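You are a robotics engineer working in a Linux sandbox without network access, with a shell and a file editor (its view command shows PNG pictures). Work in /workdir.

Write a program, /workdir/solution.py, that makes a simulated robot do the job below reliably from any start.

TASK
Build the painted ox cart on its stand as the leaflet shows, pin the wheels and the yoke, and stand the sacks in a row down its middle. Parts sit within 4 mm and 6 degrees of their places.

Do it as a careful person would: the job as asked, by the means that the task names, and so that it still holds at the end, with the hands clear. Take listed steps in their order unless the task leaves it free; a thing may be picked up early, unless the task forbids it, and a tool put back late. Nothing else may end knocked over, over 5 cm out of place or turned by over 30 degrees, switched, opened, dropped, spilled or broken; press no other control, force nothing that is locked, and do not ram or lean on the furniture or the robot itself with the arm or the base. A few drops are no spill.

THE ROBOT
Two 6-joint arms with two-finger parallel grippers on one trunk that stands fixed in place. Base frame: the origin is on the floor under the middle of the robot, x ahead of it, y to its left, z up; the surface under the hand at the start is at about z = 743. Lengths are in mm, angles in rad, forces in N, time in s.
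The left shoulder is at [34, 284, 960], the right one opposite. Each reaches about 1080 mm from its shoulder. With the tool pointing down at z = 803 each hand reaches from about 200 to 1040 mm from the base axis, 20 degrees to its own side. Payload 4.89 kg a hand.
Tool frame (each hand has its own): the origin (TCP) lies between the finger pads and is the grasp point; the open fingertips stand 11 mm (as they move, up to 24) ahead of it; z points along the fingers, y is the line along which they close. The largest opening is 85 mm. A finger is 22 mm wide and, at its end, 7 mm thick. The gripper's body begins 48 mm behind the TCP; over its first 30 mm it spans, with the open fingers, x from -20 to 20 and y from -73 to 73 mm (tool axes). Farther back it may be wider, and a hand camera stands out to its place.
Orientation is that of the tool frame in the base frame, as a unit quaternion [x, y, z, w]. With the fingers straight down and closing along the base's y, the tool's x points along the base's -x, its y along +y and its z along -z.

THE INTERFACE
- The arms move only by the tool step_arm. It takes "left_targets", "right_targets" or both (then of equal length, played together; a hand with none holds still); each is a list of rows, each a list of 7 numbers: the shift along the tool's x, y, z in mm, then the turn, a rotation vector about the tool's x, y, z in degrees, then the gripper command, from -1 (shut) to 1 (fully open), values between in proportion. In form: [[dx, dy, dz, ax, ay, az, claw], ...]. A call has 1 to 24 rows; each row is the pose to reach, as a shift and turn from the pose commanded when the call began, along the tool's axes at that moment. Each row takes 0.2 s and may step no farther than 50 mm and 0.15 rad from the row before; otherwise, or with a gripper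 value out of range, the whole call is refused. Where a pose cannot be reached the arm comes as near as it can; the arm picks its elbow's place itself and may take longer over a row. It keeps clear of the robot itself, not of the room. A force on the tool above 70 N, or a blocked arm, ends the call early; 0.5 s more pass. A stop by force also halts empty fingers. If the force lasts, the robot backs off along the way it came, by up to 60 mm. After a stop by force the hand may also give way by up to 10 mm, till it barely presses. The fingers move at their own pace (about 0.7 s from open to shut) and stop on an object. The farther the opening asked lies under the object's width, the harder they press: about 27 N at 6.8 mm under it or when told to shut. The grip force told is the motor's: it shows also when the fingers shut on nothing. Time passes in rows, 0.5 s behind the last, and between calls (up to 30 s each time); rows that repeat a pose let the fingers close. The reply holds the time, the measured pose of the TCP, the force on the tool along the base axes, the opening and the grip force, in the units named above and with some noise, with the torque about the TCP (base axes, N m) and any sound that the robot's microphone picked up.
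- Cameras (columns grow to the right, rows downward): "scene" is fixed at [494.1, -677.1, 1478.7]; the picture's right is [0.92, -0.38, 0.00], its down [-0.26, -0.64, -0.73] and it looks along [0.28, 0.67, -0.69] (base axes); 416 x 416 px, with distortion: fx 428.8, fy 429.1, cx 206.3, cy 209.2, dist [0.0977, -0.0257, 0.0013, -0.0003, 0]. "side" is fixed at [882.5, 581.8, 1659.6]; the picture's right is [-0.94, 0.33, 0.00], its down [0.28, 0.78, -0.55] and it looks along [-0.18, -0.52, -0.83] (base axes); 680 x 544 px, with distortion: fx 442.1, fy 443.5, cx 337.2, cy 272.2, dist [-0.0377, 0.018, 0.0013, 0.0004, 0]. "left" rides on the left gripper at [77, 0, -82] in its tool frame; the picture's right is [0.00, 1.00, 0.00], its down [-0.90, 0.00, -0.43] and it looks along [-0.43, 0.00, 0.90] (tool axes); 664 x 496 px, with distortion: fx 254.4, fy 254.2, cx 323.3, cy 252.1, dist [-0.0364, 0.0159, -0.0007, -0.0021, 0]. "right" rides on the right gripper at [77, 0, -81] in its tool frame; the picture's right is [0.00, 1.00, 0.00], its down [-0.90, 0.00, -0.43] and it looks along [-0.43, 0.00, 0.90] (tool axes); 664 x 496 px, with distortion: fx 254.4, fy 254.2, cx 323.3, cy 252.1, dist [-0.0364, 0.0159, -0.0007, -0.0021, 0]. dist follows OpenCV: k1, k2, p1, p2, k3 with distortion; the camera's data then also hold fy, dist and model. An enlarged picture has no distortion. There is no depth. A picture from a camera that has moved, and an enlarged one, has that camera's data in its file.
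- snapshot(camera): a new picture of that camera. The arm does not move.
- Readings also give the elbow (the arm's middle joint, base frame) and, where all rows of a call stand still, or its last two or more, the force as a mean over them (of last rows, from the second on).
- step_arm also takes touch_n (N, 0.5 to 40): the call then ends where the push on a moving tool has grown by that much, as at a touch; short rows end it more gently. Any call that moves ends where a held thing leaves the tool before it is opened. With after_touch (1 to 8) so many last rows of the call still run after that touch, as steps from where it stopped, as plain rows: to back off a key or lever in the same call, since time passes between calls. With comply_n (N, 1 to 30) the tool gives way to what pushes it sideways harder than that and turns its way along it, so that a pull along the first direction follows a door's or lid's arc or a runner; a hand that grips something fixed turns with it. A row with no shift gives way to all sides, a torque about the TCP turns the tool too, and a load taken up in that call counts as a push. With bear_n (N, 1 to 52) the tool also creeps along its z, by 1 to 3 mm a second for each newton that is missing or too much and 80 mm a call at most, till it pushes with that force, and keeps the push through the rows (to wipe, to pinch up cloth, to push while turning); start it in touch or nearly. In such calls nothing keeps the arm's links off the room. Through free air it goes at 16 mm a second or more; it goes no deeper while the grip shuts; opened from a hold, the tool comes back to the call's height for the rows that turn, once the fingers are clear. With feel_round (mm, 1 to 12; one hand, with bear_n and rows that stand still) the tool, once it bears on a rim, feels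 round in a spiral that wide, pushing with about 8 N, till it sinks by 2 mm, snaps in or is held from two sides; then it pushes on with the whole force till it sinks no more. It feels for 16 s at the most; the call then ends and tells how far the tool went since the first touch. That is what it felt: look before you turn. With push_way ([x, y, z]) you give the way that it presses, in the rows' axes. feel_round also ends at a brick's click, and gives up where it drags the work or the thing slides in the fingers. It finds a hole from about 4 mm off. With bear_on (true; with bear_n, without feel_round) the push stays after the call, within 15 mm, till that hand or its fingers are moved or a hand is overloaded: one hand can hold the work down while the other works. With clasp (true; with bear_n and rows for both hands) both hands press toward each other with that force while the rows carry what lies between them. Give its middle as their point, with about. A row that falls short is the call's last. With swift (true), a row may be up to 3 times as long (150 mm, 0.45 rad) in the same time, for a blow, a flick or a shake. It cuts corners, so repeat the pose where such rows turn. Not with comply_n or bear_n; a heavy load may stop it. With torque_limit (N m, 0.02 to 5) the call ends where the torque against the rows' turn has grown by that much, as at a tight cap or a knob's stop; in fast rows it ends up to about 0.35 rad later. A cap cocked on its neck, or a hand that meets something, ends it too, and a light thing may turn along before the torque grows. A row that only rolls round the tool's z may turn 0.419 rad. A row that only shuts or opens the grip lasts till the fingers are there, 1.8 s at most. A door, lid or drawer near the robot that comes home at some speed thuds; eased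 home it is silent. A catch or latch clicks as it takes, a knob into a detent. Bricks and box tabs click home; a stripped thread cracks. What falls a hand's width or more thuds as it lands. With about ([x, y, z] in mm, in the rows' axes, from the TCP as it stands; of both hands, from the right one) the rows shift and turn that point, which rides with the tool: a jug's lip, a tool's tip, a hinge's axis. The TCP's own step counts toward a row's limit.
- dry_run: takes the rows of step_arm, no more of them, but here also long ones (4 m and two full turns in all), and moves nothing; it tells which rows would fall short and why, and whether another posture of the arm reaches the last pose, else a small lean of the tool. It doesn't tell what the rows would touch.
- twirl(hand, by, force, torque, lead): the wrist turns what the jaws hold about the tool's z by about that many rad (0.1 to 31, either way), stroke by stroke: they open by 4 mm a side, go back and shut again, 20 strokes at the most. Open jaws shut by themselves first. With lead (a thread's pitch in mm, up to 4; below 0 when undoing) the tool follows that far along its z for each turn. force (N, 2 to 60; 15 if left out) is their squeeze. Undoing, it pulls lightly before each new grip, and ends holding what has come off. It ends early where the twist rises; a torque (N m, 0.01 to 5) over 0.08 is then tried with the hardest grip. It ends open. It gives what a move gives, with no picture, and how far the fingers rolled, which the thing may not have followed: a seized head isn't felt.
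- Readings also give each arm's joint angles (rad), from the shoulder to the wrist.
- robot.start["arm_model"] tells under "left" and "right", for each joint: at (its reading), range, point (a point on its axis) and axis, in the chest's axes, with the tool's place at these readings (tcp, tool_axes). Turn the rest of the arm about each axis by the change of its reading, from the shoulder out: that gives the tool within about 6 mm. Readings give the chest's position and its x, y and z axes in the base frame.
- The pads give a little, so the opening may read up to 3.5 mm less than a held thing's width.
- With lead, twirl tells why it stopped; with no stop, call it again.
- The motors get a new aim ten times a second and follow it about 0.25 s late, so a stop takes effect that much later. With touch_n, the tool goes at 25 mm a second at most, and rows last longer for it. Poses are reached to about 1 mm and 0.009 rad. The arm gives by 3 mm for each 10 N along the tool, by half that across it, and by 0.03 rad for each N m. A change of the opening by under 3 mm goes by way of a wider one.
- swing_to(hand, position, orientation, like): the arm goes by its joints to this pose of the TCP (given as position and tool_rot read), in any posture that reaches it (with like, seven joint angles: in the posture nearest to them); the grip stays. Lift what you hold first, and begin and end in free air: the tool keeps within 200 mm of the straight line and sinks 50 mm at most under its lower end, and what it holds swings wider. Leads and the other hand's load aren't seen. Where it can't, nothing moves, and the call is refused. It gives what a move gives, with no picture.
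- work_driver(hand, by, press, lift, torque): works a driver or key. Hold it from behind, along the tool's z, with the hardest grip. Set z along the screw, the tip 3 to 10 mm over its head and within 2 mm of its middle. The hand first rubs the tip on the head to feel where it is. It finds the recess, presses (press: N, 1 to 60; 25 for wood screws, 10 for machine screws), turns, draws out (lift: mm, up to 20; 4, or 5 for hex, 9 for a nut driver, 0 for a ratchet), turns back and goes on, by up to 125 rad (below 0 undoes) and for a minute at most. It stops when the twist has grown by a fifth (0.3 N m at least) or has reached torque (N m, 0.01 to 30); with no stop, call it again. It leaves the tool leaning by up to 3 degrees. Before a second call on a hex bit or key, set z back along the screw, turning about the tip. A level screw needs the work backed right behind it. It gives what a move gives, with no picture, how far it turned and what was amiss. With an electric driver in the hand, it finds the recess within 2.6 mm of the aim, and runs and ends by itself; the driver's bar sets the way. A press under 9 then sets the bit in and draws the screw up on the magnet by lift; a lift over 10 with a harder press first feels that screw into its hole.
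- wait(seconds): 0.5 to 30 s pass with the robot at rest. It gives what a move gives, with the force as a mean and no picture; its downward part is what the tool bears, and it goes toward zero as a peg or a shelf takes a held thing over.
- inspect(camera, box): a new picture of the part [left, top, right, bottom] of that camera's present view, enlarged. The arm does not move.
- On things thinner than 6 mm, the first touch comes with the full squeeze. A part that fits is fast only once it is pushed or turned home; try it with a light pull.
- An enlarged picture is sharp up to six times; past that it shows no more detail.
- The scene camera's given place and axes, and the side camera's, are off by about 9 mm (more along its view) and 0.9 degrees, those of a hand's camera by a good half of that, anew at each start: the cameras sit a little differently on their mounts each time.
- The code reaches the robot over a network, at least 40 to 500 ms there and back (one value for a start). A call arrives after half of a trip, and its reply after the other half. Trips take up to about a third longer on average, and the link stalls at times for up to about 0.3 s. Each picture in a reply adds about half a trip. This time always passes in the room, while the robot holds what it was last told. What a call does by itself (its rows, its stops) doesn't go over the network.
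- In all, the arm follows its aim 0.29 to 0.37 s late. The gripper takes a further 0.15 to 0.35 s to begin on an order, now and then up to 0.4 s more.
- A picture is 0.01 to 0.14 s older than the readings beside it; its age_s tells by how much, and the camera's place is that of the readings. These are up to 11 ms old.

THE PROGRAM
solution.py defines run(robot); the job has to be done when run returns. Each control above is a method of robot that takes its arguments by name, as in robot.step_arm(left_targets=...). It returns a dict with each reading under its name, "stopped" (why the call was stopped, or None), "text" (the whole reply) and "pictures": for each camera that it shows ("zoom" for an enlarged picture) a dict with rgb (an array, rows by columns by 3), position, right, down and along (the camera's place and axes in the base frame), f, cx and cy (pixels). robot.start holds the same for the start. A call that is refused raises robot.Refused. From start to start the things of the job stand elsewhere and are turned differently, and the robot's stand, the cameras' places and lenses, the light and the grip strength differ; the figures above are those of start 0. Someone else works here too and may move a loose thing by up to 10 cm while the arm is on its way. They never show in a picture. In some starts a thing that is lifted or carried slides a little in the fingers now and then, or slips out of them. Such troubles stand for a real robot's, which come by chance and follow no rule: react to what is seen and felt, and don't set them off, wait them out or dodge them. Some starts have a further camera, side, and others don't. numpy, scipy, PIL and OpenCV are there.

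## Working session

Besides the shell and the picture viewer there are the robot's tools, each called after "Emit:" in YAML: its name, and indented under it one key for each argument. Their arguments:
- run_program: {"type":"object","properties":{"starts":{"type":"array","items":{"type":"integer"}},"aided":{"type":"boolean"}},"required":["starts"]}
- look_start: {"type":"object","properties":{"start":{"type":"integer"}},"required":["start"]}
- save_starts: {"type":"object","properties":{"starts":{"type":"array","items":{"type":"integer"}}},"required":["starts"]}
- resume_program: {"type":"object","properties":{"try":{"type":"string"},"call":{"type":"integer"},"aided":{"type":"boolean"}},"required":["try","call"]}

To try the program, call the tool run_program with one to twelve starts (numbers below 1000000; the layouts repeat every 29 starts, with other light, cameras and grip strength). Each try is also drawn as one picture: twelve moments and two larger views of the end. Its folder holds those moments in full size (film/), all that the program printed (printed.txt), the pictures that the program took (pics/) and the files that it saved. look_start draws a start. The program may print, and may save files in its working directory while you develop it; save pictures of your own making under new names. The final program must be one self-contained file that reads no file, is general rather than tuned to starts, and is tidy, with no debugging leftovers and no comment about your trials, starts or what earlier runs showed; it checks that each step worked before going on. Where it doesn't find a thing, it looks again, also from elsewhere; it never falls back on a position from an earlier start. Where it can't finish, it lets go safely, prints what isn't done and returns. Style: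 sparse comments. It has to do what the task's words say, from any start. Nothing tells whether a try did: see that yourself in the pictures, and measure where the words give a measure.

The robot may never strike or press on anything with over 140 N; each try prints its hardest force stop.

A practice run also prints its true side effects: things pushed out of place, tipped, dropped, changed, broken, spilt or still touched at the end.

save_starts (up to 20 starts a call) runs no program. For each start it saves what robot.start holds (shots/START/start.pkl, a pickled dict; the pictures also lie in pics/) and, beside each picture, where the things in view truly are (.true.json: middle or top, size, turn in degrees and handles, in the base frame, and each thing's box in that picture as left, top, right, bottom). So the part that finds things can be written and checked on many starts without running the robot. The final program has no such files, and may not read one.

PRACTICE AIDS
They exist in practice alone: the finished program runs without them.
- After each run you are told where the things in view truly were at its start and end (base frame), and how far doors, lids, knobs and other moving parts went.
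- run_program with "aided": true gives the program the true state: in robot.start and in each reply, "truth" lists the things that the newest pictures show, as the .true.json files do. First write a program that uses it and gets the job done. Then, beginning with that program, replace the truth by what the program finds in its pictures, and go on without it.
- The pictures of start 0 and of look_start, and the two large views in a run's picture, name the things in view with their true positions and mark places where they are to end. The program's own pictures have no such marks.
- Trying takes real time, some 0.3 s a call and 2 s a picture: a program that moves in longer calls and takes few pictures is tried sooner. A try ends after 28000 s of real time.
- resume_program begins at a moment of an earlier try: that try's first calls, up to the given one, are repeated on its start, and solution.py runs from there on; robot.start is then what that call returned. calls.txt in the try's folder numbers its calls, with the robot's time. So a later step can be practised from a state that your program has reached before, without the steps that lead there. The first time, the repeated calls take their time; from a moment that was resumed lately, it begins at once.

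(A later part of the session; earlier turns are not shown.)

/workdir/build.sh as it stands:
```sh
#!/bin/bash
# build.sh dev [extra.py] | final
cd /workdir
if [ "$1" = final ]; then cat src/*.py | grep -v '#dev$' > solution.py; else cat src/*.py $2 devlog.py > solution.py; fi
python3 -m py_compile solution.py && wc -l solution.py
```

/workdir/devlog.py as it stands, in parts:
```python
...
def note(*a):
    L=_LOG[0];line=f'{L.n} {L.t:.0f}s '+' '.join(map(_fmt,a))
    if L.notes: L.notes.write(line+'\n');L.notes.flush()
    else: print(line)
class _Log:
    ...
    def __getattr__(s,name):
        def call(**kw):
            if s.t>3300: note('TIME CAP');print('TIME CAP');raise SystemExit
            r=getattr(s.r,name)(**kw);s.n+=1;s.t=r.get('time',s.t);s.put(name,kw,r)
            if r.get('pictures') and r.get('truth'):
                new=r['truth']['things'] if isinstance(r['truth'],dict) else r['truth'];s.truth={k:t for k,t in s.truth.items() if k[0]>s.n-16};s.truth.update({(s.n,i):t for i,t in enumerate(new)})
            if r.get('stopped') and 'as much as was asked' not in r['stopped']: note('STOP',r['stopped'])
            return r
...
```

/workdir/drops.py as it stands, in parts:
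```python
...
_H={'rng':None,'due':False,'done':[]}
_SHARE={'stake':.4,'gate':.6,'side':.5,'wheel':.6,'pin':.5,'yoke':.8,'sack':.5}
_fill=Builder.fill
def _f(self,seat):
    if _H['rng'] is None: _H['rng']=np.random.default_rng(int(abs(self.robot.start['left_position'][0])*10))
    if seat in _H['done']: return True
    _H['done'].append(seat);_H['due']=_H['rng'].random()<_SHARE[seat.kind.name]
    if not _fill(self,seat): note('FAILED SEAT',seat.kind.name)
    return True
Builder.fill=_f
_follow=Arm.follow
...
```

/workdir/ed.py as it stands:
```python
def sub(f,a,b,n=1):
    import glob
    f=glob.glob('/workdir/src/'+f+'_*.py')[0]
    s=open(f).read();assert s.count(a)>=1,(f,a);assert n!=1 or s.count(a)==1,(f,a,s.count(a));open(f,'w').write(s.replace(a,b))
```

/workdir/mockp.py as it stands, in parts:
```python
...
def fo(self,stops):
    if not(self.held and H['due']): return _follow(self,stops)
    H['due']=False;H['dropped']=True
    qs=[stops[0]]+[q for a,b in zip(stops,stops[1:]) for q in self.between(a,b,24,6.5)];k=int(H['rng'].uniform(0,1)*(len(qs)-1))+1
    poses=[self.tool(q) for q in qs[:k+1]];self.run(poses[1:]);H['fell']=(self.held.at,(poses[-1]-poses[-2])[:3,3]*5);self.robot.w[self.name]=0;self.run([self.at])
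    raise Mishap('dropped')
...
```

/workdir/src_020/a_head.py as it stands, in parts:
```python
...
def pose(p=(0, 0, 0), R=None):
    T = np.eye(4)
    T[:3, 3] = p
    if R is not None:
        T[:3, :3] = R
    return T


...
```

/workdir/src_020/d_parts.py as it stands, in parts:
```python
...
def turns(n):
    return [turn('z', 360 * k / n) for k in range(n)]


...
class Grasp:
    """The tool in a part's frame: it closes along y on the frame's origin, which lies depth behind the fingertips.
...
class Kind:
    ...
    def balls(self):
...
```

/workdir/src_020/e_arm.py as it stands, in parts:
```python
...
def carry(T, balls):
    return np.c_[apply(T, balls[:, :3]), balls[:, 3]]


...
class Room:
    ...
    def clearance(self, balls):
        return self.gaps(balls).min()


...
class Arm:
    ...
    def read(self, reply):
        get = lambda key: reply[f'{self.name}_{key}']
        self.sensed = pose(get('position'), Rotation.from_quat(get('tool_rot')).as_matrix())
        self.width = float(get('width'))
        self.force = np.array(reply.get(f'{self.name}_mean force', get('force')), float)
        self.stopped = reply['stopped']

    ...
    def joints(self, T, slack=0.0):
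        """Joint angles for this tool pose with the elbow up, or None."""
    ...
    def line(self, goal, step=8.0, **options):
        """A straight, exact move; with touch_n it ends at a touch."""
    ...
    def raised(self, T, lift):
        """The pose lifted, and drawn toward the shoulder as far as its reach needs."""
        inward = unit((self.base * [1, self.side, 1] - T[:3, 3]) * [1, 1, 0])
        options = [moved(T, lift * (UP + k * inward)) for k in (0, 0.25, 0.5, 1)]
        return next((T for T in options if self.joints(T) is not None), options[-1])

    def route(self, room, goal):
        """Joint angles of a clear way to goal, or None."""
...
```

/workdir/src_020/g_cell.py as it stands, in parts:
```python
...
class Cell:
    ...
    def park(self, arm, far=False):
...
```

```bash
cd /workdir; pkill -f mockp.py; cat > /tmp/e4.py <<'EOF'
from ed import sub
sub('g','''        """A clear way for the arm; the other one is sent off if that helps and it holds nothing."""
        stops, other = arm.route(self.room(arm), goal), self.other(arm)
        if stops is None and not other.held and self.park(other):
            stops = arm.route(self.room(arm), goal)
        return stops
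''','''        """A clear way for the arm; if there is none, the other one is sent off and this one lifted."""
        stops, other = arm.route(self.room(arm), goal), self.other(arm)
        if stops is None and not other.held and self.park(other):
            stops = arm.route(self.room(arm), goal)
        if stops is None and self.climb_out(arm):
            stops = arm.route(self.room(arm), goal)
        return stops

    def climb_out(self, arm):
        """Lifts a hand that is hemmed in, by feel; true if it did."""
        room, postures = self.room(arm), [arm.joints(arm.raised(arm.at, lift), 0.05) for lift in range(0, 71, 10)]
        gaps = [-np.inf if q is None else room.clearance(arm.balls(q)) for q in postures]
        return gaps[0] < 14 and min(gaps) > min(gaps[0], 2) - 1.5 and not arm.line(arm.raised(arm.at, 70), 5, touch_n=10)
''')
EOF
./py /tmp/e4.py; sed -i "s/k=int(H\['rng'\].uniform(0,1)\*/k=int(H['rng'].uniform(float(os.environ.get('LATE',0)),1)*/" mockp.py; (./py mockp.py 703 1; ./py mockp.py 602 1; LATE=.8 timeout 420 ./py mockp.py 800 20 sack) | cut -c1-330 & LATE=.8 timeout 500 ./py mockp.py 820 20 sack | cut -c1-330; wait
```

```text
820 L19 sack ok 80s cpu9 [[719  1 892.] z[-0 0 1.]]
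821 L6 sack ok 182s cpu17 [[ 596 -145 763.] z[-0.7 0.7 -0 ]] take:rd put [[ 590 -210 772.] z[0 0 1.]] take:lD
822 L20 sack ok 177s cpu15 [[701 18 892.] z[-0.6 0.6 0.6]] HINDER sack take:rd put [[ 590 -430 772.] z[0 0 1.]] take:rD
823 L0 sack ok 119s cpu8 [[843 -10 892.] z[0 0 1.]] HINDER sack take:rD
824 L24 sack ok 215s cpu24 [[936 243 763.] z[-0.5 -0.9 -0 ]] take:lRESCUE hand put [[ 610 -130 772.] z[-0 0 1.]] take:lD
825 L10 sack ok 125s cpu10 [[807 80 892.] z[0 0 1.]] HINDER sack take:lD
826 L26 sack ok 141s cpu9 [[880 110 892.] z[0 0 1.]] HINDER sack take:lD
827 L2 sack ok 84s cpu7 [[780 -1 892.] z[-0 0 1.]]
828 L5 sack ok 132s cpu12 [[ 921 -161 763.] z[ 0.2 1 -0 ]] take:rD
829 L23 sack FAIL 580s cpu105 [[825 23 892.] z[-0.1 0.8 0.6]] HINDER sack DRAG30 [[866  1 883.] z[ 0 1 -0.]] HINDER sack DRAG30 [[840  9 883.] z[0 1 0.]] HINDER sack [[843  9 883.] z[0 1 0.]] HINDER sack [[840  9 883.] z[ 0 1 -0.]] HINDER sack [[837  9 883.] z[ 0 1 -0.]] !{'no way is found to take up a sack': 10}
830 L5 sack ok 158s cpu10 [[ 809 -251 795.] z[-0.4 0.9 -0 ]] take:rD
831 L4 sack ok 129s cpu8 [[893 107 763.] z[ 1  0.1 -0 ]] take:rD
832 L20 sack ok 179s cpu14 [[674 -16 892.] z[-0 0 1.]] HINDER sack take:lRESCUE put [[609 410 772.] z[ 0 -0 1.]] take:lD
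833 L3 sack ok 125s cpu10 [[937 206 773.] z[0.7 0.3 0.6]] take:rD
834 L28 sack ok 199s cpu15 [[779 -50 895.] z[-0.2 -0.6 0.7]] HINDER sack take:rd put [[ 650 -510 772.] z[0 0 1.]] take:rD
835 L20 sack ok 135s cpu12 [[674  3 892.] z[-0 0 1.]] take:rD
836 L11 sack ok 120s cpu9 [[889 45 892.] z[0 0 1.]] HINDER sack take:lD
837 L12 sack ok 174s cpu15 [[601 -66 892.] z[ 0 -0 1.]] HINDER sack take:rRESCUE put [[ 629 -510 772.] z[ 0 -0 1.]] take:rD
838 L5 sack ok 180s cpu15 [[ 719 -157 763.] z[-0.9 -0.5 -0 ]] take:rRESCUE hand put
839 L22 sack ok 153s cpu14 [[788 93 892.] z[ 0 -0 1.]] take:lD
703 L28 side ok 171s cpu35 [[787 -16 866.] z[ 0.7 -0.7 0 ]] HINDER side take:ld hand put
602 L5 gate ok 186s cpu30 [[850 -55 866.] z[-1 -0.2 0 ]] take:rd hand put
800 L2 sack ok 169s cpu16 [[806 -6 892.] z[-0.8 -0  0.6]] HINDER sack take:ld put [[683 470 772.] z[-0 0 1.]] take:rD
801 L14 sack ok 156s cpu15 [[ 877 -105 892.] z[ 0 -0 1.]] take:rD
802 L11 sack ok 192s cpu17 [[825 64 892.] z[ 0 -0 1.]] HINDER sack take:lRESCUE put [[590 -10 772.] z[0 0 1.]] take:lD
803 L24 sack ok 134s cpu16 [[828 71 893.] z[ 0.1 -0.7 0.7]] take:lD
804 L12 sack ok 155s cpu18 [[598 -77 892.] z[-0 0 1.]] take:lD
805 L8 sack ok 625s cpu72 [[866 21 883.] z[-0.9 0.5 -0 ]] HINDER sack DRAG30 [[841  9 883.] z[-0.9 0.5 0 ]] HINDER sack DRAG30 [[873 11 883.] z[-0.9 0.5 0 ]] HINDER sack DRAG30 [[844 13 883.] z[-0.9 0.5 0 ]] HINDER sack DRAG30 [[873 11 883.] z[-0.9 0.5 -0 ]]
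806 L13 sack ok 181s cpu15 [[801 15 892.] z[-0 0 1.]] take:rD
807 L16 sack ok 198s cpu17 [[790 -27 892.] z[0 0 1.]] HINDER sack take:lRESCUE put [[590 310 772.] z[-0 -0 1.]] take:lD
808 L24 sack ok 126s cpu9 [[941 220 764.] z[-0.4 -0.9 0.1]] take:lD
809 L10 sack ok 73s cpu7 [[755 92 892.] z[0 0 1.]]
810 L3 sack ok 141s cpu9 [[943 152 763.] z[ 0.3 -0.9 0 ]] take:rD
811 L3 sack FAIL 133s cpu15 [[796 -49 893.] z[-0.1 -0.7 0.7]] HINDER sack DRAG150 [[439 -89 647.] z[-0.8 -0.2 0.6]]
812 L21 sack FAIL 406s cpu91 [[816 -12 883.] z[-0.9 -0.4 -0 ]] HINDER sack [[816 -12 883.] z[-0.9 -0.4 0 ]] HINDER sack [[817 -14 883.] z[-0.9 -0.4 -0 ]] HINDER sack [[818 -16 883.] z[-0.9 -0.3 -0 ]] HINDER sack DRAG30 [[822 12 883.] z[-0.9 -0.4 -0 ]] HINDER sack [[822 12 883.] z[-0.9 -0.4 0 ]] HINDER sack !{'no way is found to 
813 L12 sack ok 140s cpu14 [[625 -87 883.] z[-1 -0.3 -0 ]] take:rD
814 L6 sack ok 115s cpu7 [[865 -24 770.] z[ 0.3 -0.9 0.4]] take:rD
815 L27 sack ok 197s cpu14 [[811 11 895.] z[-0.6 -0  0.8]] HINDER sack take:lRESCUE put [[770 470 772.] z[0 0 1.]] take:lD
816 L5 sack ok 231s cpu25 [[787 -27 892.] z[0.2 0.8 0.6]] HINDER sack DRAG30 [[786  3 893.] z[0.1 0.8 0.5]] HINDER sack take:rRESCUE put [[590 390 772.] z[ 0 -0 1.]] take:lD
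```

```bash
cd /workdir; cat > /tmp/e5.py <<'EOF'
from ed import sub
sub('h','''        tight = min(self.room.clearance(skin), 0.5) - 1
        return all(self.room.clearance(carry(pose(d), skin)) > tight for d in shifts)
''','''        tight = np.maximum(np.minimum(self.room.gaps(skin)[:-1], 0.5) - 1.5, -0.85 * self.room.half.min(1))
        return all(np.all(self.room.gaps(carry(pose(d), skin))[:-1] > tight) for d in shifts)
''')
sub('h','''        """Grasps (cost, grasp, gap) drawn at random all over the part, for which the hand has room."""''',
'''        """Grasps (cost, grasp, gap) for which the hand has room, drawn at random and mostly steep and shallow."""''')
sub('h','''        for _ in range(9000):
            (frame, width), spin = (each[chance.integers(len(each))] for each in (kind.waists, kind.same))
            tilt, depth, across = chance.uniform((-180, 2, -9), (180, 13, 9))
            grasp, gap = Grasp(spin @ frame, tilt, width, depth, across), chance.choice((1.5, 3, 5))
            T = at @ grasp.T
            if T[2, 2] < 0 and abs(T[2, 1]) < 0.93:
''','''        for tilt, share, across, luck in chance.uniform((-180, 0, -9, 0), (180, 1, 9, 1), (45000, 4)):
            (frame, width), spin, gap = (each[chance.integers(len(each))] for each in (kind.waists, kind.same, (1.5, 1.5, 3, 5)))
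            depth = 2 + 11 * share ** 2
            grasp = Grasp(spin @ frame, tilt, width, depth, across)
            T = at @ grasp.T
            if T[2, 2] < 0 and abs(T[2, 1]) < 0.93 and luck < 0.25 + T[2, 2] ** 8:
''')
sub('h','turns(24), (30, 60, 100, 150, 210)','turns(24), (16, 30, 60, 100, 150, 210)')
EOF
./py /tmp/e5.py; (for s in 829 811 812 805; do LATE=.8 timeout 200 ./py mockp.py $s 1 sack; done) | cut -c1-330 & (for s in 728 639 542 566 709; do timeout 200 ./py mockp.py $s 1; done) | cut -c1-330; wait
```

```text
829 L23 sack FAIL 854s cpu148 [[825 23 892.] z[-0.1 0.8 0.6]] HINDER sack DRAG16 [[835  4 883.] z[-0 1 -0.]] HINDER sack DRAG16 [[854  4 883.] z[-0 1 0.]] HINDER sack DRAG16 [[841  8 883.] z[-0 1 0.]] HINDER sack DRAG16 [[823  8 883.] z[-0 1 -0.]]
811 L3 sack ok 181s cpu21 [[796 -49 893.] z[-0.1 -0.7 0.7]] HINDER sack [[796 -56 893.] z[-0.1 -0.8 0.6]] HINDER sack take:rRESCUE put [[ 669 -510 772.] z[ 0 -0 1.]] take:rD !{'no way is found to take up a sack': 1}
812 L21 sack ok 231s cpu21 [[816 -12 883.] z[-0.9 -0.4 -0 ]] HINDER sack DRAG16 [[821  8 883.] z[-0.9 -0.5 0 ]] HINDER sack take:rRESCUE put [[621 227 763.] z[-1 0 -0.]] take:rD
805 L8 sack ok 380s cpu41 [[866 21 883.] z[-0.9 0.5 -0 ]] HINDER sack DRAG16 [[854 16 883.] z[-0.9 0.5 0 ]] HINDER sack DRAG16 [[870 14 883.] z[-0.9 0.5 0 ]] HINDER sack DRAG16 [[856 12 883.] z[-0.9 0.5 0 ]] HINDER sack DRAG16 [[871 10 883.] z[-0.9 0.5 -0 ]]
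728 L21 sack ok 188s cpu15 [[813 12 892.] z[-0.7 0.4 0.6]] HINDER sack take:rRESCUE put [[590 330 772.] z[ 0 -0 1.]] take:lD
639 L25 sack FAIL 817s cpu149 [[851 -72 883.] z[ 0.2 1 -0 ]] HINDER sack DRAG30 [[819 -71 883.] z[ 0.2 1 -0 ]] HINDER sack DRAG16 [[837 -68 883.] z[0.2 1 0 ]] HINDER sack DRAG16 [[818 -67 883.] z[ 0.2 1 -0 ]] HINDER sack DRAG16 [[837 -68 883.] z[0.2 1 0 ]]
542 L27 sack ok 190s cpu16 [[800 21 894.] z[ 0 -0.7 0.7]] HINDER sack take:rRESCUE put [[ 650 -510 772.] z[-0 0 1.]] take:rD
566 L17 sack FAIL 213s cpu72 [[792 82 894.] z[-0.1 -0.7 0.7]] HINDER sack DRAG16 [[786 96 883.] z[-0.1 -1 -0 ]] HINDER sack [[792 96 883.] z[-0 -1 -0.]] HINDER sack [[790 96 883.] z[-0 -1 0.]] HINDER sack [[787 96 883.] z[-0 -1 0.]] HINDER sack [[790 96 883.] z[-0 -1 -0.]] HINDER sack !{'no way is found to take up a sack': 10}
709 L23 wheel pin ok 245s cpu58 put [[805 -13 869.] z[-0.9 0.3 0 ]] [[ 712 -264 781.] z[0 0 1.]] DRAG60 [[857 16 869.] z[-0.9 0.3 0 ]] take:rd put [[ 617 -529 749.] z[-1 0 0.]] take:rD !{'no way is found to take up a pin': 1}
```

```bash
cd /workdir; python3 - <<'EOF'
s=open('drops.py').read()
s=s.replace("_SHARE={'stake':.4,'gate':.6,'side':.5,'wheel':.6,'pin':.5,'yoke':.8,'sack':.5}","_SHARE={'stake':.1,'gate':.2,'side':.2,'wheel':.25,'pin':.15,'yoke':.4,'sack':.17}")
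s=s.replace("""    if seat in _H['done']: return True
    _H['done'].append(seat);_H['due']=_H['rng'].random()<_SHARE[seat.kind.name]
    if not _fill(self,seat): note('FAILED SEAT',seat.kind.name)
    return True
""","""    if seat not in _H['done']: _H['done'].append(seat);_H['due']=_H['rng'].random()<_SHARE[seat.kind.name]
    ok=_fill(self,seat);note('SEAT',seat.kind.name,ok);return ok
""")
open('drops.py','w').write(s)
s=open('devlog.py').read()
s=s.replace("if s.t>3300:","if s.t>3600 or _time.time()-_T0>4500:")
open('devlog.py','w').write(s)
EOF
./build.sh dev drops.py; rm -rf src_021; cp -r src src_021; df -h /workdir | tail -1; du -sh runs
```

```text
2756 solution.py
/dev/vda        252G   12G   70G  15% /
9.7G	runs
```

Emit:
run_program:
  starts: [138,140,141,145,149,150,151,153,154,155,156,158]
  aided: true

```text
start 138: the program ran to its end; ended at 1705 s after 606 calls; force stops 0; side effects: none; picture: runs/021_start138/film.png
truly, at the start (base frame, mm): cart stand middle [772.0, 92.0, 803.0], turned -91.0 degrees; painted wheel middle [875.0, 388.0, 816.0], turned 0.0 degrees; brass pin middle [842.0, 477.0, 749.0], turned 133.0 degrees; cart side middle [873.0, 285.0, 791.0], turned 0.0 degrees; cart gate middle [775.0, 331.0, 794.0], turned -90.0 degrees; painted wheel middle [871.0, -220.0, 816.0], turned -179.0 degrees; brass pin middle [644.0, -99.0, 749.0], turned 61.0 degrees; cart side middle [866.0, -118.0, 791.0], turned 2.0 degrees; cart gate middle [770.0, -166.0, 794.0], turned -88.0 degrees; grooved stake middle [724.0, 406.0, 801.0], turned -90.0 degrees; grooved stake middle [723.0, 256.0, 801.0], turned -90.0 degrees; grooved stake middle [715.0, -93.0, 801.0], turned 92.0 degrees; grooved stake middle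 [720.0, -243.0, 801.0], turned 92.0 degrees; ox yoke middle [635.0, 331.0, 756.0], turned -110.0 degrees; brass pin middle [559.0, 336.0, 749.0], turned 104.0 degrees; little coffee sack middle [571.0, 166.0, 784.0], turned 132.0 degrees
truly, at the end (base frame, mm): cart stand middle [772.0, 92.0, 803.0], turned -91.0 degrees; painted wheel middle [872.0, 388.0, 816.0], turned 179.0 degrees; brass pin middle [842.0, 477.0, 749.0], turned 133.0 degrees; cart side middle [827.0, 139.0, 893.0], turned -1.0 degrees; cart gate middle [757.0, 92.0, 896.0], turned 89.0 degrees; painted wheel middle [871.0, -220.0, 816.0], turned -179.0 degrees; brass pin middle [644.0, -99.0, 749.0], turned 61.0 degrees; cart side middle [857.0, 10.0, 762.0], turned -124.0 degrees; cart gate middle [897.0, 91.0, 896.0], turned -91.0 degrees; grooved stake middle [898.0, 139.0, 889.0], turned 180.0 degrees; grooved stake middle [757.0, 44.0, 889.0], turned -1.0 degrees; grooved stake middle [757.0, 140.0, 889.0], turned -91.0 degrees; grooved stake middle [896.0, 43.0, 889.0], turned 91.0 degrees; ox yoke middle [635.0, 331.0, 756.0], turned -110.0 degrees; brass pin middle [559.0, 336.0, 749.0], turned 104.0 degrees; little coffee sack middle [571.0, 166.0, 784.0], turned 132.0 degrees
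Trying again: dropped on purpose.
Trying again: dropped on purpose.
Trying again: dropped on purpose.
Not done: side, wheel, wheel, wheel pin, wheel pin, yoke, yoke pin, sack, sack, sack

start 140: the program ran to its end; ended at 1348 s after 597 calls; force stops 0; side effects: none; picture: runs/021_start140/film.png
truly, at the start (base frame, mm): cart stand middle [815.0, 78.0, 803.0], turned -91.0 degrees; painted wheel middle [821.0, 403.0, 816.0], turned 8.0 degrees; brass pin middle [573.0, 396.0, 749.0], turned 125.0 degrees; cart side middle [832.0, 301.0, 791.0], turned 7.0 degrees; cart gate middle [730.0, 333.0, 794.0], turned -83.0 degrees; painted wheel middle [871.0, -268.0, 816.0], turned 166.0 degrees; brass pin middle [632.0, -106.0, 749.0], turned 4.0 degrees; cart side middle [893.0, -168.0, 791.0], turned -13.0 degrees; cart gate middle [788.0, -189.0, 794.0], turned -103.0 degrees; grooved stake middle [669.0, 401.0, 801.0], turned -83.0 degrees; grooved stake middle [687.0, 252.0, 801.0], turned -83.0 degrees; grooved stake middle [754.0, -104.0, 801.0], turned 77.0 degrees; grooved stake middle [720.0, -250.0, 801.0], turned 77.0 degrees; ox yoke middle [579.0, 127.0, 756.0], turned -81.0 degrees; brass pin middle [574.0, 261.0, 749.0], turned -42.0 degrees; little coffee sack middle [568.0, -46.0, 784.0], turned 73.0 degrees
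truly, at the end (base frame, mm): cart stand middle [773.0, 79.0, 803.0], turned -91.0 degrees; painted wheel middle [829.0, 153.0, 827.0], turned 0.0 degrees; brass pin middle [829.0, 174.0, 829.0], turned 16.0 degrees; cart side middle [829.0, 125.0, 893.0], turned -1.0 degrees; cart gate middle [897.0, 77.0, 896.0], turned 90.0 degrees; painted wheel middle [827.0, 3.0, 827.0], turned 180.0 degrees; brass pin middle [647.0, 80.0, 848.0], turned -173.0 degrees; cart side middle [827.0, 30.0, 893.0], turned -1.0 degrees; cart gate middle [758.0, 79.0, 896.0], turned 90.0 degrees; grooved stake middle [758.0, 127.0, 889.0], turned -91.0 degrees; grooved stake middle [898.0, 125.0, 889.0], turned 179.0 degrees; grooved stake middle [758.0, 31.0, 889.0], turned -1.0 degrees; grooved stake middle [897.0, 30.0, 889.0], turned 89.0 degrees; ox yoke middle [648.0, 80.0, 848.0], turned -91.0 degrees; brass pin middle [827.0, -18.0, 829.0], turned 161.0 degrees; little coffee sack middle [870.0, 78.0, 904.0], turned 100.0 degrees
Trying again: dropped on purpose.
Trying again: right arm: stopped in row 10 (right hand): the held thing left the tool; the commanded pose is now the measured one.
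Trying again: the sack is not where it was.
The cart is built, pinned and loaded.

start 141: the program ran to its end; ended at 1637 s after 592 calls; force stops 0; side effects: none; picture: runs/021_start141/film.png
truly, at the start (base frame, mm): cart stand middle [796.0, -57.0, 803.0], turned -92.0 degrees; painted wheel middle [832.0, 262.0, 816.0], turned 1.0 degrees; brass pin middle [816.0, 94.0, 749.0], turned 85.0 degrees; cart side middle [830.0, 160.0, 791.0], turned 0.0 degrees; cart gate middle [732.0, 205.0, 794.0], turned -90.0 degrees; painted wheel middle [873.0, -375.0, 816.0], turned 180.0 degrees; brass pin middle [721.0, -340.0, 770.0], turned -90.0 degrees; cart side middle [871.0, -272.0, 791.0], turned 0.0 degrees; cart gate middle [773.0, -318.0, 794.0], turned -90.0 degrees; grooved stake middle [680.0, 280.0, 801.0], turned -90.0 degrees; grooved stake middle [680.0, 130.0, 801.0], turned -90.0 degrees; grooved stake middle [721.0, -243.0, 801.0], turned 90.0 degrees; grooved stake middle [721.0, -393.0, 801.0], turned 90.0 degrees; ox yoke middle [577.0, 139.0, 756.0], turned 79.0 degrees; brass pin middle [811.0, 357.0, 749.0], turned 175.0 degrees; little coffee sack middle [620.0, -209.0, 784.0], turned 177.0 degrees
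truly, at the end (base frame, mm): cart stand middle [796.0, -57.0, 803.0], turned -92.0 degrees; painted wheel middle [828.0, 262.0, 816.0], turned 179.0 degrees; brass pin middle [816.0, 94.0, 749.0], turned 85.0 degrees; cart side middle [828.0, 160.0, 791.0], turned 0.0 degrees; cart gate middle [921.0, -62.0, 896.0], turned 88.0 degrees; painted wheel middle [873.0, -375.0, 816.0], turned 180.0 degrees; brass pin middle [721.0, -340.0, 770.0], turned -90.0 degrees; cart side middle [871.0, -272.0, 791.0], turned 0.0 degrees; cart gate middle [976.0, 198.0, 746.0], turned 81.0 degrees; grooved stake middle [784.0, -8.0, 889.0], turned -92.0 degrees; grooved stake middle [923.0, -14.0, 889.0], turned 176.0 degrees; grooved stake middle [779.0, -104.0, 889.0], turned -2.0 degrees; grooved stake middle [919.0, -110.0, 889.0], turned 87.0 degrees; ox yoke middle [577.0, 139.0, 756.0], turned 79.0 degrees; brass pin middle [811.0, 357.0, 749.0], turned 175.0 degrees; little coffee sack middle [620.0, -209.0, 784.0], turned 177.0 degrees
Trying again: dropped on purpose.
Trying again: dropped on purpose.
Trying again: dropped on purpose.
Not done: gate, side, side, wheel, wheel, wheel pin, wheel pin, yoke, yoke pin, sack, sack, sack

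start 145: the program ran to its end; ended at 1025 s after 484 calls; force stops 0; side effects: none; picture: runs/021_start145/film.png
truly, at the start (base frame, mm): cart stand middle [795.0, 16.0, 803.0], turned -98.0 degrees; painted wheel middle [822.0, 320.0, 816.0], turned -2.0 degrees; brass pin middle [551.0, -50.0, 749.0], turned 172.0 degrees; cart side middle [815.0, 218.0, 791.0], turned -3.0 degrees; cart gate middle [720.0, 267.0, 794.0], turned -93.0 degrees; painted wheel middle [830.0, -349.0, 816.0], turned 158.0 degrees; brass pin middle [702.0, -261.0, 770.0], turned -111.0 degrees; cart side middle [866.0, -253.0, 791.0], turned -21.0 degrees; cart gate middle [758.0, -260.0, 794.0], turned -111.0 degrees; grooved stake middle [671.0, 345.0, 801.0], turned -93.0 degrees; grooved stake middle [664.0, 195.0, 801.0], turned -93.0 degrees; grooved stake middle [737.0, -171.0, 801.0], turned 69.0 degrees; grooved stake middle [682.0, -311.0, 801.0], turned 69.0 degrees; ox yoke middle [864.0, 436.0, 756.0], turned 6.0 degrees; brass pin middle [722.0, 407.0, 749.0], turned 59.0 degrees; little coffee sack middle [594.0, -163.0, 784.0], turned -52.0 degrees
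truly, at the end (base frame, mm): cart stand middle [795.0, 15.0, 803.0], turned -99.0 degrees; painted wheel middle [861.0, 82.0, 827.0], turned -10.0 degrees; brass pin middle [836.0, -88.0, 829.0], turned 174.0 degrees; cart side middle [857.0, 55.0, 893.0], turned -9.0 degrees; cart gate middle [780.0, 17.0, 896.0], turned 81.0 degrees; painted wheel middle [839.0, -67.0, 827.0], turned 171.0 degrees; brass pin middle [671.0, 33.0, 848.0], turned -39.0 degrees; cart side middle [842.0, -40.0, 893.0], turned -8.0 degrees; cart gate middle [919.0, -3.0, 896.0], turned 82.0 degrees; grooved stake middle [787.0, 65.0, 889.0], turned -99.0 degrees; grooved stake middle [926.0, 44.0, 889.0], turned 172.0 degrees; grooved stake middle [773.0, -30.0, 889.0], turned -8.0 degrees; grooved stake middle [912.0, -51.0, 889.0], turned 80.0 degrees; ox yoke middle [672.0, 34.0, 848.0], turned -99.0 degrees; brass pin middle [864.0, 102.0, 829.0], turned -8.0 degrees; little coffee sack middle [892.0, 0.0, 904.0], turned 3.0 degrees
The cart is built, pinned and loaded.

start 149: the program ran to its end; ended at 1662 s after 651 calls; force stops 0; side effects: none; picture: runs/021_start149/film.png
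truly, at the start (base frame, mm): cart stand middle [781.0, -33.0, 803.0], turned -88.0 degrees; painted wheel middle [869.0, 290.0, 816.0], turned -7.0 degrees; brass pin middle [608.0, 165.0, 749.0], turned 100.0 degrees; cart side middle [854.0, 188.0, 791.0], turned -8.0 degrees; cart gate middle [763.0, 246.0, 794.0], turned -98.0 degrees; painted wheel middle [911.0, -344.0, 816.0], turned -156.0 degrees; brass pin middle [758.0, -376.0, 770.0], turned -65.0 degrees; cart side middle [866.0, -252.0, 791.0], turned 25.0 degrees; cart gate middle [796.0, -334.0, 794.0], turned -65.0 degrees; grooved stake middle [721.0, 328.0, 801.0], turned -98.0 degrees; grooved stake middle [701.0, 179.0, 801.0], turned -98.0 degrees; grooved stake middle [717.0, -288.0, 801.0], turned 115.0 degrees; grooved stake middle [781.0, -424.0, 801.0], turned 115.0 degrees; ox yoke middle [574.0, -9.0, 756.0], turned -87.0 degrees; brass pin middle [631.0, 247.0, 749.0], turned -25.0 degrees; little coffee sack middle [612.0, -219.0, 784.0], turned 172.0 degrees
truly, at the end (base frame, mm): cart stand middle [781.0, -33.0, 803.0], turned -88.0 degrees; painted wheel middle [834.0, 44.0, 827.0], turned 2.0 degrees; brass pin middle [833.0, 64.0, 829.0], turned 77.0 degrees; cart side middle [835.0, 16.0, 893.0], turned 2.0 degrees; cart gate middle [766.0, -34.0, 896.0], turned 92.0 degrees; painted wheel middle [839.0, -107.0, 827.0], turned -178.0 degrees; brass pin middle [657.0, -37.0, 848.0], turned 46.0 degrees; cart side middle [839.0, -79.0, 893.0], turned 1.0 degrees; cart gate middle [906.0, -30.0, 896.0], turned 92.0 degrees; grooved stake middle [765.0, 14.0, 889.0], turned -89.0 degrees; grooved stake middle [905.0, 19.0, 889.0], turned -179.0 degrees; grooved stake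 middle [908.0, -77.0, 889.0], turned 92.0 degrees; grooved stake middle [768.0, -81.0, 889.0], turned 2.0 degrees; ox yoke middle [657.0, -37.0, 848.0], turned -88.0 degrees; brass pin middle [839.0, -127.0, 829.0], turned -161.0 degrees; little coffee sack middle [878.0, -31.0, 904.0], turned -152.0 degrees
Trying again: dropped on purpose.
Trying again: dropped on purpose.
Trying again: dropped on purpose.
Trying again: dropped on purpose.
The cart is built, pinned and loaded.

start 150: the program ran to its end; ended at 1551 s after 642 calls; force stops 0; side effects: none; picture: runs/021_start150/film.png
truly, at the start (base frame, mm): cart stand middle [773.0, -23.0, 803.0], turned -89.0 degrees; painted wheel middle [831.0, 260.0, 816.0], turned 1.0 degrees; cart side middle [831.0, 157.0, 791.0], turned 1.0 degrees; cart gate middle [732.0, 201.0, 794.0], turned -89.0 degrees; painted wheel middle [824.0, -325.0, 816.0], turned -172.0 degrees; brass pin middle [669.0, -313.0, 770.0], turned -81.0 degrees; cart side middle [807.0, -224.0, 791.0], turned 9.0 degrees; cart gate middle [717.0, -283.0, 794.0], turned -81.0 degrees; grooved stake middle [679.0, 276.0, 801.0], turned -89.0 degrees; grooved stake middle [681.0, 126.0, 801.0], turned -89.0 degrees; grooved stake middle [654.0, -217.0, 801.0], turned 99.0 degrees; grooved stake middle [677.0, -365.0, 801.0], turned 99.0 degrees; ox yoke middle [580.0, 239.0, 756.0], turned -123.0 degrees; brass pin middle [584.0, 86.0, 749.0], turned 86.0 degrees; little coffee sack middle [574.0, 3.0, 784.0], turned -158.0 degrees; little coffee sack middle [585.0, -227.0, 784.0], turned -107.0 degrees
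truly, at the end (base frame, mm): cart stand middle [774.0, -23.0, 803.0], turned -89.0 degrees; painted wheel middle [828.0, 53.0, 827.0], turned 1.0 degrees; brass pin middle [827.0, 74.0, 829.0], turned 4.0 degrees; cart side middle [827.0, 25.0, 893.0], turned 1.0 degrees; cart gate middle [899.0, -22.0, 896.0], turned -89.0 degrees; painted wheel middle [830.0, -97.0, 827.0], turned 1.0 degrees; brass pin middle [649.0, -25.0, 848.0], turned 16.0 degrees; cart side middle [829.0, -70.0, 893.0], turned 1.0 degrees; cart gate middle [758.0, -23.0, 896.0], turned 91.0 degrees; grooved stake middle [758.0, 25.0, 889.0], turned -90.0 degrees; grooved stake middle [759.0, -71.0, 889.0], turned 1.0 degrees; grooved stake middle [898.0, 26.0, 889.0], turned -179.0 degrees; grooved stake middle [899.0, -70.0, 889.0], turned 91.0 degrees; ox yoke middle [649.0, -24.0, 848.0], turned -89.0 degrees; brass pin middle [830.0, -119.0, 829.0], turned 179.0 degrees; little coffee sack middle [828.0, -22.0, 904.0], turned -159.0 degrees
Trying again: dropped on purpose.
Trying again: the yoke is not where it was.
Trying again: dropped on purpose.
The cart is built, pinned and loaded.

start 151: the program ran to its end; ended at 1160 s after 542 calls; force stops 0; side effects: none; picture: runs/021_start151/film.png
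truly, at the start (base frame, mm): cart stand middle [750.0, 110.0, 803.0], turned -90.0 degrees; painted wheel middle [832.0, 412.0, 816.0], turned 1.0 degrees; brass pin middle [699.0, 492.0, 749.0], turned 123.0 degrees; cart side middle [830.0, 310.0, 791.0], turned 0.0 degrees; cart gate middle [732.0, 355.0, 794.0], turned -90.0 degrees; painted wheel middle [875.0, -212.0, 816.0], turned 179.0 degrees; brass pin middle [724.0, -174.0, 770.0], turned -91.0 degrees; cart side middle [875.0, -109.0, 791.0], turned -1.0 degrees; cart gate middle [777.0, -153.0, 794.0], turned -91.0 degrees; grooved stake middle [680.0, 430.0, 801.0], turned -90.0 degrees; grooved stake middle [680.0, 280.0, 801.0], turned -90.0 degrees; grooved stake middle [726.0, -77.0, 801.0], turned 89.0 degrees; grooved stake middle [723.0, -227.0, 801.0], turned 89.0 degrees; ox yoke middle [594.0, 403.0, 756.0], turned -106.0 degrees; brass pin middle [718.0, 242.0, 749.0], turned 75.0 degrees; little coffee sack middle [544.0, 159.0, 784.0], turned 111.0 degrees
truly, at the end (base frame, mm): cart stand middle [750.0, 110.0, 803.0], turned -90.0 degrees; painted wheel middle [805.0, 185.0, 827.0], turned 179.0 degrees; brass pin middle [805.0, 14.0, 829.0], turned 165.0 degrees; cart side middle [805.0, 158.0, 893.0], turned 0.0 degrees; cart gate middle [735.0, 109.0, 896.0], turned 90.0 degrees; painted wheel middle [805.0, 35.0, 827.0], turned 177.0 degrees; brass pin middle [625.0, 110.0, 848.0], turned -15.0 degrees; cart side middle [806.0, 62.0, 893.0], turned 0.0 degrees; cart gate middle [875.0, 109.0, 896.0], turned -89.0 degrees; grooved stake middle [875.0, 158.0, 889.0], turned 180.0 degrees; grooved stake middle [735.0, 158.0, 889.0], turned -90.0 degrees; grooved stake middle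 [875.0, 62.0, 889.0], turned 90.0 degrees; grooved stake middle [735.0, 62.0, 889.0], turned 0.0 degrees; ox yoke middle [625.0, 110.0, 848.0], turned 90.0 degrees; brass pin middle [805.0, 206.0, 829.0], turned 17.0 degrees; little coffee sack middle [764.0, 109.0, 904.0], turned 122.0 degrees
Trying again: the stake is not where it was.
The cart is built, pinned and loaded.

start 153: the program ran to its end; ended at 1102 s after 488 calls; force stops 0; side effects: none; picture: runs/021_start153/film.png
truly, at the start (base frame, mm): cart stand middle [799.0, 13.0, 803.0], turned -91.0 degrees; painted wheel middle [866.0, 331.0, 816.0], turned 3.0 degrees; brass pin middle [551.0, 226.0, 749.0], turned -79.0 degrees; cart side middle [869.0, 229.0, 791.0], turned 2.0 degrees; cart gate middle [769.0, 269.0, 794.0], turned -88.0 degrees; painted wheel middle [870.0, -290.0, 816.0], turned 174.0 degrees; brass pin middle [722.0, -240.0, 770.0], turned -95.0 degrees; cart side middle [878.0, -187.0, 791.0], turned -5.0 degrees; cart gate middle [776.0, -223.0, 794.0], turned -95.0 degrees; grooved stake middle [714.0, 342.0, 801.0], turned -88.0 degrees; grooved stake middle [720.0, 192.0, 801.0], turned -88.0 degrees; grooved stake middle [731.0, -144.0, 801.0], turned 85.0 degrees; grooved stake middle [717.0, -293.0, 801.0], turned 85.0 degrees; ox yoke middle [619.0, 233.0, 756.0], turned -91.0 degrees; brass pin middle [566.0, 153.0, 749.0], turned 80.0 degrees; little coffee sack middle [582.0, 57.0, 784.0], turned 117.0 degrees
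truly, at the end (base frame, mm): cart stand middle [758.0, 13.0, 803.0], turned -90.0 degrees; painted wheel middle [813.0, 88.0, 827.0], turned -1.0 degrees; brass pin middle [812.0, -83.0, 829.0], turned -179.0 degrees; cart side middle [813.0, 60.0, 893.0], turned -1.0 degrees; cart gate middle [882.0, 12.0, 896.0], turned 90.0 degrees; painted wheel middle [812.0, -63.0, 827.0], turned 179.0 degrees; brass pin middle [633.0, 14.0, 848.0], turned -30.0 degrees; cart side middle [813.0, -35.0, 893.0], turned -1.0 degrees; cart gate middle [743.0, 13.0, 896.0], turned -91.0 degrees; grooved stake middle [883.0, 60.0, 889.0], turned 179.0 degrees; grooved stake middle [743.0, 61.0, 889.0], turned -91.0 degrees; grooved stake middle [742.0, -35.0, 889.0], turned 0.0 degrees; grooved stake middle [883.0, -36.0, 889.0], turned 90.0 degrees; ox yoke middle [633.0, 14.0, 848.0], turned -91.0 degrees; brass pin middle [814.0, 108.0, 829.0], turned 2.0 degrees; little coffee sack middle [855.0, 12.0, 904.0], turned 130.0 degrees
The cart is built, pinned and loaded.

start 154: the program ran to its end; ended at 1280 s after 602 calls; force stops 0; side effects: none; picture: runs/021_start154/film.png
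truly, at the start (base frame, mm): cart stand middle [744.0, 3.0, 803.0], turned -91.0 degrees; painted wheel middle [818.0, 290.0, 816.0], turned 1.0 degrees; brass pin middle [840.0, 395.0, 749.0], turned -15.0 degrees; cart side middle [818.0, 188.0, 791.0], turned 1.0 degrees; cart gate middle [719.0, 231.0, 794.0], turned -89.0 degrees; painted wheel middle [837.0, -317.0, 816.0], turned 170.0 degrees; brass pin middle [694.0, -256.0, 770.0], turned -100.0 degrees; cart side middle [853.0, -216.0, 791.0], turned -10.0 degrees; cart gate middle [749.0, -243.0, 794.0], turned -100.0 degrees; grooved stake middle [666.0, 306.0, 801.0], turned -89.0 degrees; grooved stake middle [668.0, 156.0, 801.0], turned -89.0 degrees; grooved stake middle [710.0, -160.0, 801.0], turned 80.0 degrees; grooved stake middle [684.0, -308.0, 801.0], turned 80.0 degrees; ox yoke middle [572.0, 262.0, 756.0], turned -95.0 degrees; brass pin middle [924.0, 241.0, 749.0], turned -172.0 degrees; little coffee sack middle [542.0, 143.0, 784.0], turned -91.0 degrees
truly, at the end (base frame, mm): cart stand middle [667.0, -19.0, 803.0], turned -91.0 degrees; painted wheel middle [723.0, 56.0, 827.0], turned 0.0 degrees; brass pin middle [723.0, 76.0, 829.0], turned 1.0 degrees; cart side middle [722.0, 29.0, 893.0], turned -1.0 degrees; cart gate middle [652.0, -19.0, 896.0], turned -91.0 degrees; painted wheel middle [721.0, -95.0, 827.0], turned 179.0 degrees; brass pin middle [721.0, -115.0, 829.0], turned 138.0 degrees; cart side middle [722.0, -67.0, 893.0], turned -1.0 degrees; cart gate middle [792.0, -21.0, 896.0], turned -91.0 degrees; grooved stake middle [653.0, 30.0, 889.0], turned -91.0 degrees; grooved stake middle [793.0, 28.0, 889.0], turned 179.0 degrees; grooved stake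 middle [651.0, -67.0, 889.0], turned -1.0 degrees; grooved stake middle [791.0, -68.0, 889.0], turned 89.0 degrees; ox yoke middle [542.0, -17.0, 848.0], turned -91.0 degrees; brass pin middle [542.0, -17.0, 848.0], turned 180.0 degrees; little coffee sack middle [680.0, -20.0, 904.0], turned 163.0 degrees
Trying again: the stand is not where it was.
Trying again: left arm: stopped in row 13 (left hand): the held thing left the tool; the commanded pose is now the measured one.
Trying again: dropped on purpose.
The cart is built, pinned and loaded.

start 155: the program ran to its end; ended at 1351 s after 627 calls; force stops 0; side effects: none; picture: runs/021_start155/film.png
truly, at the start (base frame, mm): cart stand middle [745.0, 90.0, 803.0], turned -88.0 degrees; painted wheel middle [835.0, 386.0, 816.0], turned 0.0 degrees; brass pin middle [804.0, 463.0, 749.0], turned 142.0 degrees; cart side middle [833.0, 284.0, 791.0], turned 0.0 degrees; cart gate middle [735.0, 329.0, 794.0], turned -90.0 degrees; painted wheel middle [821.0, -247.0, 816.0], turned 169.0 degrees; brass pin middle [678.0, -185.0, 770.0], turned -100.0 degrees; cart side middle [838.0, -146.0, 791.0], turned -10.0 degrees; cart gate middle [734.0, -173.0, 794.0], turned -100.0 degrees; grooved stake middle [684.0, 405.0, 801.0], turned -90.0 degrees; grooved stake middle [683.0, 255.0, 801.0], turned -90.0 degrees; grooved stake middle [696.0, -89.0, 801.0], turned 80.0 degrees; grooved stake middle [669.0, -237.0, 801.0], turned 80.0 degrees; ox yoke middle [681.0, 561.0, 756.0], turned -165.0 degrees; brass pin middle [582.0, 277.0, 749.0], turned 180.0 degrees; little coffee sack middle [546.0, 55.0, 784.0], turned 49.0 degrees
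truly, at the end (base frame, mm): cart stand middle [745.0, 90.0, 803.0], turned -88.0 degrees; painted wheel middle [797.0, 167.0, 827.0], turned -178.0 degrees; brass pin middle [797.0, 188.0, 829.0], turned -2.0 degrees; cart side middle [799.0, 140.0, 893.0], turned 2.0 degrees; cart gate middle [730.0, 89.0, 896.0], turned 92.0 degrees; painted wheel middle [803.0, 17.0, 827.0], turned -178.0 degrees; brass pin middle [621.0, 86.0, 848.0], turned -29.0 degrees; cart side middle [802.0, 45.0, 893.0], turned 2.0 degrees; cart gate middle [870.0, 95.0, 896.0], turned -88.0 degrees; grooved stake middle [868.0, 143.0, 889.0], turned -178.0 degrees; grooved stake middle [728.0, 138.0, 889.0], turned -89.0 degrees; grooved stake middle [731.0, 42.0, 889.0], turned 2.0 degrees; grooved stake middle [872.0, 47.0, 889.0], turned 92.0 degrees; ox yoke middle [621.0, 86.0, 848.0], turned 92.0 degrees; brass pin middle [803.0, -4.0, 829.0], turned 121.0 degrees; little coffee sack middle [842.0, 94.0, 904.0], turned 68.0 degrees
Trying again: dropped on purpose.
Trying again: the pin is not where it was.
Trying again: dropped on purpose.
The cart is built, pinned and loaded.

start 156: the program ran to its end; ended at 1357 s after 625 calls; force stops 0; side effects: none; picture: runs/021_start156/film.png
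truly, at the start (base frame, mm): cart stand middle [808.0, 42.0, 803.0], turned -87.0 degrees; painted wheel middle [853.0, 404.0, 816.0], turned -6.0 degrees; brass pin middle [598.0, 429.0, 749.0], turned 127.0 degrees; cart side middle [840.0, 302.0, 791.0], turned -6.0 degrees; cart gate middle [748.0, 358.0, 794.0], turned -96.0 degrees; painted wheel middle [831.0, -291.0, 816.0], turned 165.0 degrees; brass pin middle [693.0, -218.0, 770.0], turned -105.0 degrees; cart side middle [855.0, -191.0, 791.0], turned -15.0 degrees; cart gate middle [749.0, -210.0, 794.0], turned -105.0 degrees; grooved stake middle [705.0, 438.0, 801.0], turned -96.0 degrees; grooved stake middle [688.0, 289.0, 801.0], turned -96.0 degrees; grooved stake middle [718.0, -124.0, 801.0], turned 75.0 degrees; grooved stake middle [680.0, -269.0, 801.0], turned 75.0 degrees; ox yoke middle [614.0, 267.0, 756.0], turned -104.0 degrees; brass pin middle [891.0, 186.0, 749.0], turned -79.0 degrees; little coffee sack middle [600.0, -35.0, 784.0], turned 97.0 degrees
truly, at the end (base frame, mm): cart stand middle [808.0, 43.0, 803.0], turned -87.0 degrees; painted wheel middle [859.0, 120.0, 827.0], turned 4.0 degrees; brass pin middle [858.0, 141.0, 829.0], turned -17.0 degrees; cart side middle [860.0, 93.0, 893.0], turned 3.0 degrees; cart gate middle [932.0, 49.0, 896.0], turned 93.0 degrees; painted wheel middle [866.0, -30.0, 827.0], turned 3.0 degrees; brass pin middle [682.0, 36.0, 848.0], turned -13.0 degrees; cart side middle [865.0, -3.0, 893.0], turned 2.0 degrees; cart gate middle [792.0, 42.0, 896.0], turned 92.0 degrees; grooved stake middle [791.0, 90.0, 889.0], turned -88.0 degrees; grooved stake middle [930.0, 96.0, 889.0], turned -177.0 degrees; grooved stake middle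 [935.0, 0.0, 889.0], turned 93.0 degrees; grooved stake middle [795.0, -6.0, 889.0], turned 3.0 degrees; ox yoke middle [682.0, 36.0, 848.0], turned -87.0 degrees; brass pin middle [867.0, -51.0, 829.0], turned 167.0 degrees; little coffee sack middle [862.0, 46.0, 904.0], turned 164.0 degrees
Trying again: dropped on purpose.
Trying again: dropped on purpose.
Trying again: dropped on purpose.
Trying again: dropped on purpose.
The cart is built, pinned and loaded.

start 158: the program ran to its end; ended at 1527 s after 665 calls; force stops 0; side effects: none; picture: runs/021_start158/film.png
truly, at the start (base frame, mm): cart stand middle [750.0, 10.0, 803.0], turned -90.0 degrees; painted wheel middle [850.0, 345.0, 816.0], turned 4.0 degrees; brass pin middle [851.0, 152.0, 749.0], turned -80.0 degrees; cart side middle [855.0, 242.0, 791.0], turned 3.0 degrees; cart gate middle [754.0, 281.0, 794.0], turned -87.0 degrees; painted wheel middle [881.0, -317.0, 816.0], turned -169.0 degrees; brass pin middle [652.0, -218.0, 749.0], turned -178.0 degrees; cart side middle [859.0, -217.0, 791.0], turned 12.0 degrees; cart gate middle [772.0, -281.0, 794.0], turned -78.0 degrees; grooved stake middle [698.0, 353.0, 801.0], turned -87.0 degrees; grooved stake middle [707.0, 203.0, 801.0], turned -87.0 degrees; grooved stake middle [706.0, -218.0, 801.0], turned 102.0 degrees; grooved stake middle [736.0, -365.0, 801.0], turned 102.0 degrees; ox yoke middle [608.0, 298.0, 756.0], turned 110.0 degrees; brass pin middle [916.0, 146.0, 749.0], turned -65.0 degrees; little coffee sack middle [565.0, -91.0, 784.0], turned -163.0 degrees
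truly, at the end (base frame, mm): cart stand middle [750.0, 10.0, 803.0], turned -90.0 degrees; painted wheel middle [805.0, 85.0, 827.0], turned 180.0 degrees; brass pin middle [625.0, 10.0, 848.0], turned 77.0 degrees; cart side middle [805.0, 58.0, 893.0], turned 1.0 degrees; cart gate middle [875.0, 10.0, 896.0], turned 90.0 degrees; painted wheel middle [805.0, -65.0, 827.0], turned 179.0 degrees; brass pin middle [805.0, 106.0, 829.0], turned -5.0 degrees; cart side middle [805.0, -37.0, 893.0], turned 0.0 degrees; cart gate middle [735.0, 10.0, 896.0], turned 91.0 degrees; grooved stake middle [735.0, 58.0, 889.0], turned -91.0 degrees; grooved stake middle [735.0, -38.0, 889.0], turned 1.0 degrees; grooved stake middle [875.0, 58.0, 889.0], turned 180.0 degrees; grooved stake middle [875.0, -38.0, 889.0], turned 91.0 degrees; ox yoke middle [626.0, 10.0, 848.0], turned 90.0 degrees; brass pin middle [805.0, -86.0, 829.0], turned 164.0 degrees; little coffee sack middle [847.0, 10.0, 904.0], turned -151.0 degrees
Trying again: right arm: stopped in row 21 (right hand): the held thing left the tool; the commanded pose is now the measured one.
Trying again: dropped on purpose.
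Trying again: dropped on purpose.
The cart is built, pinned and loaded.
```

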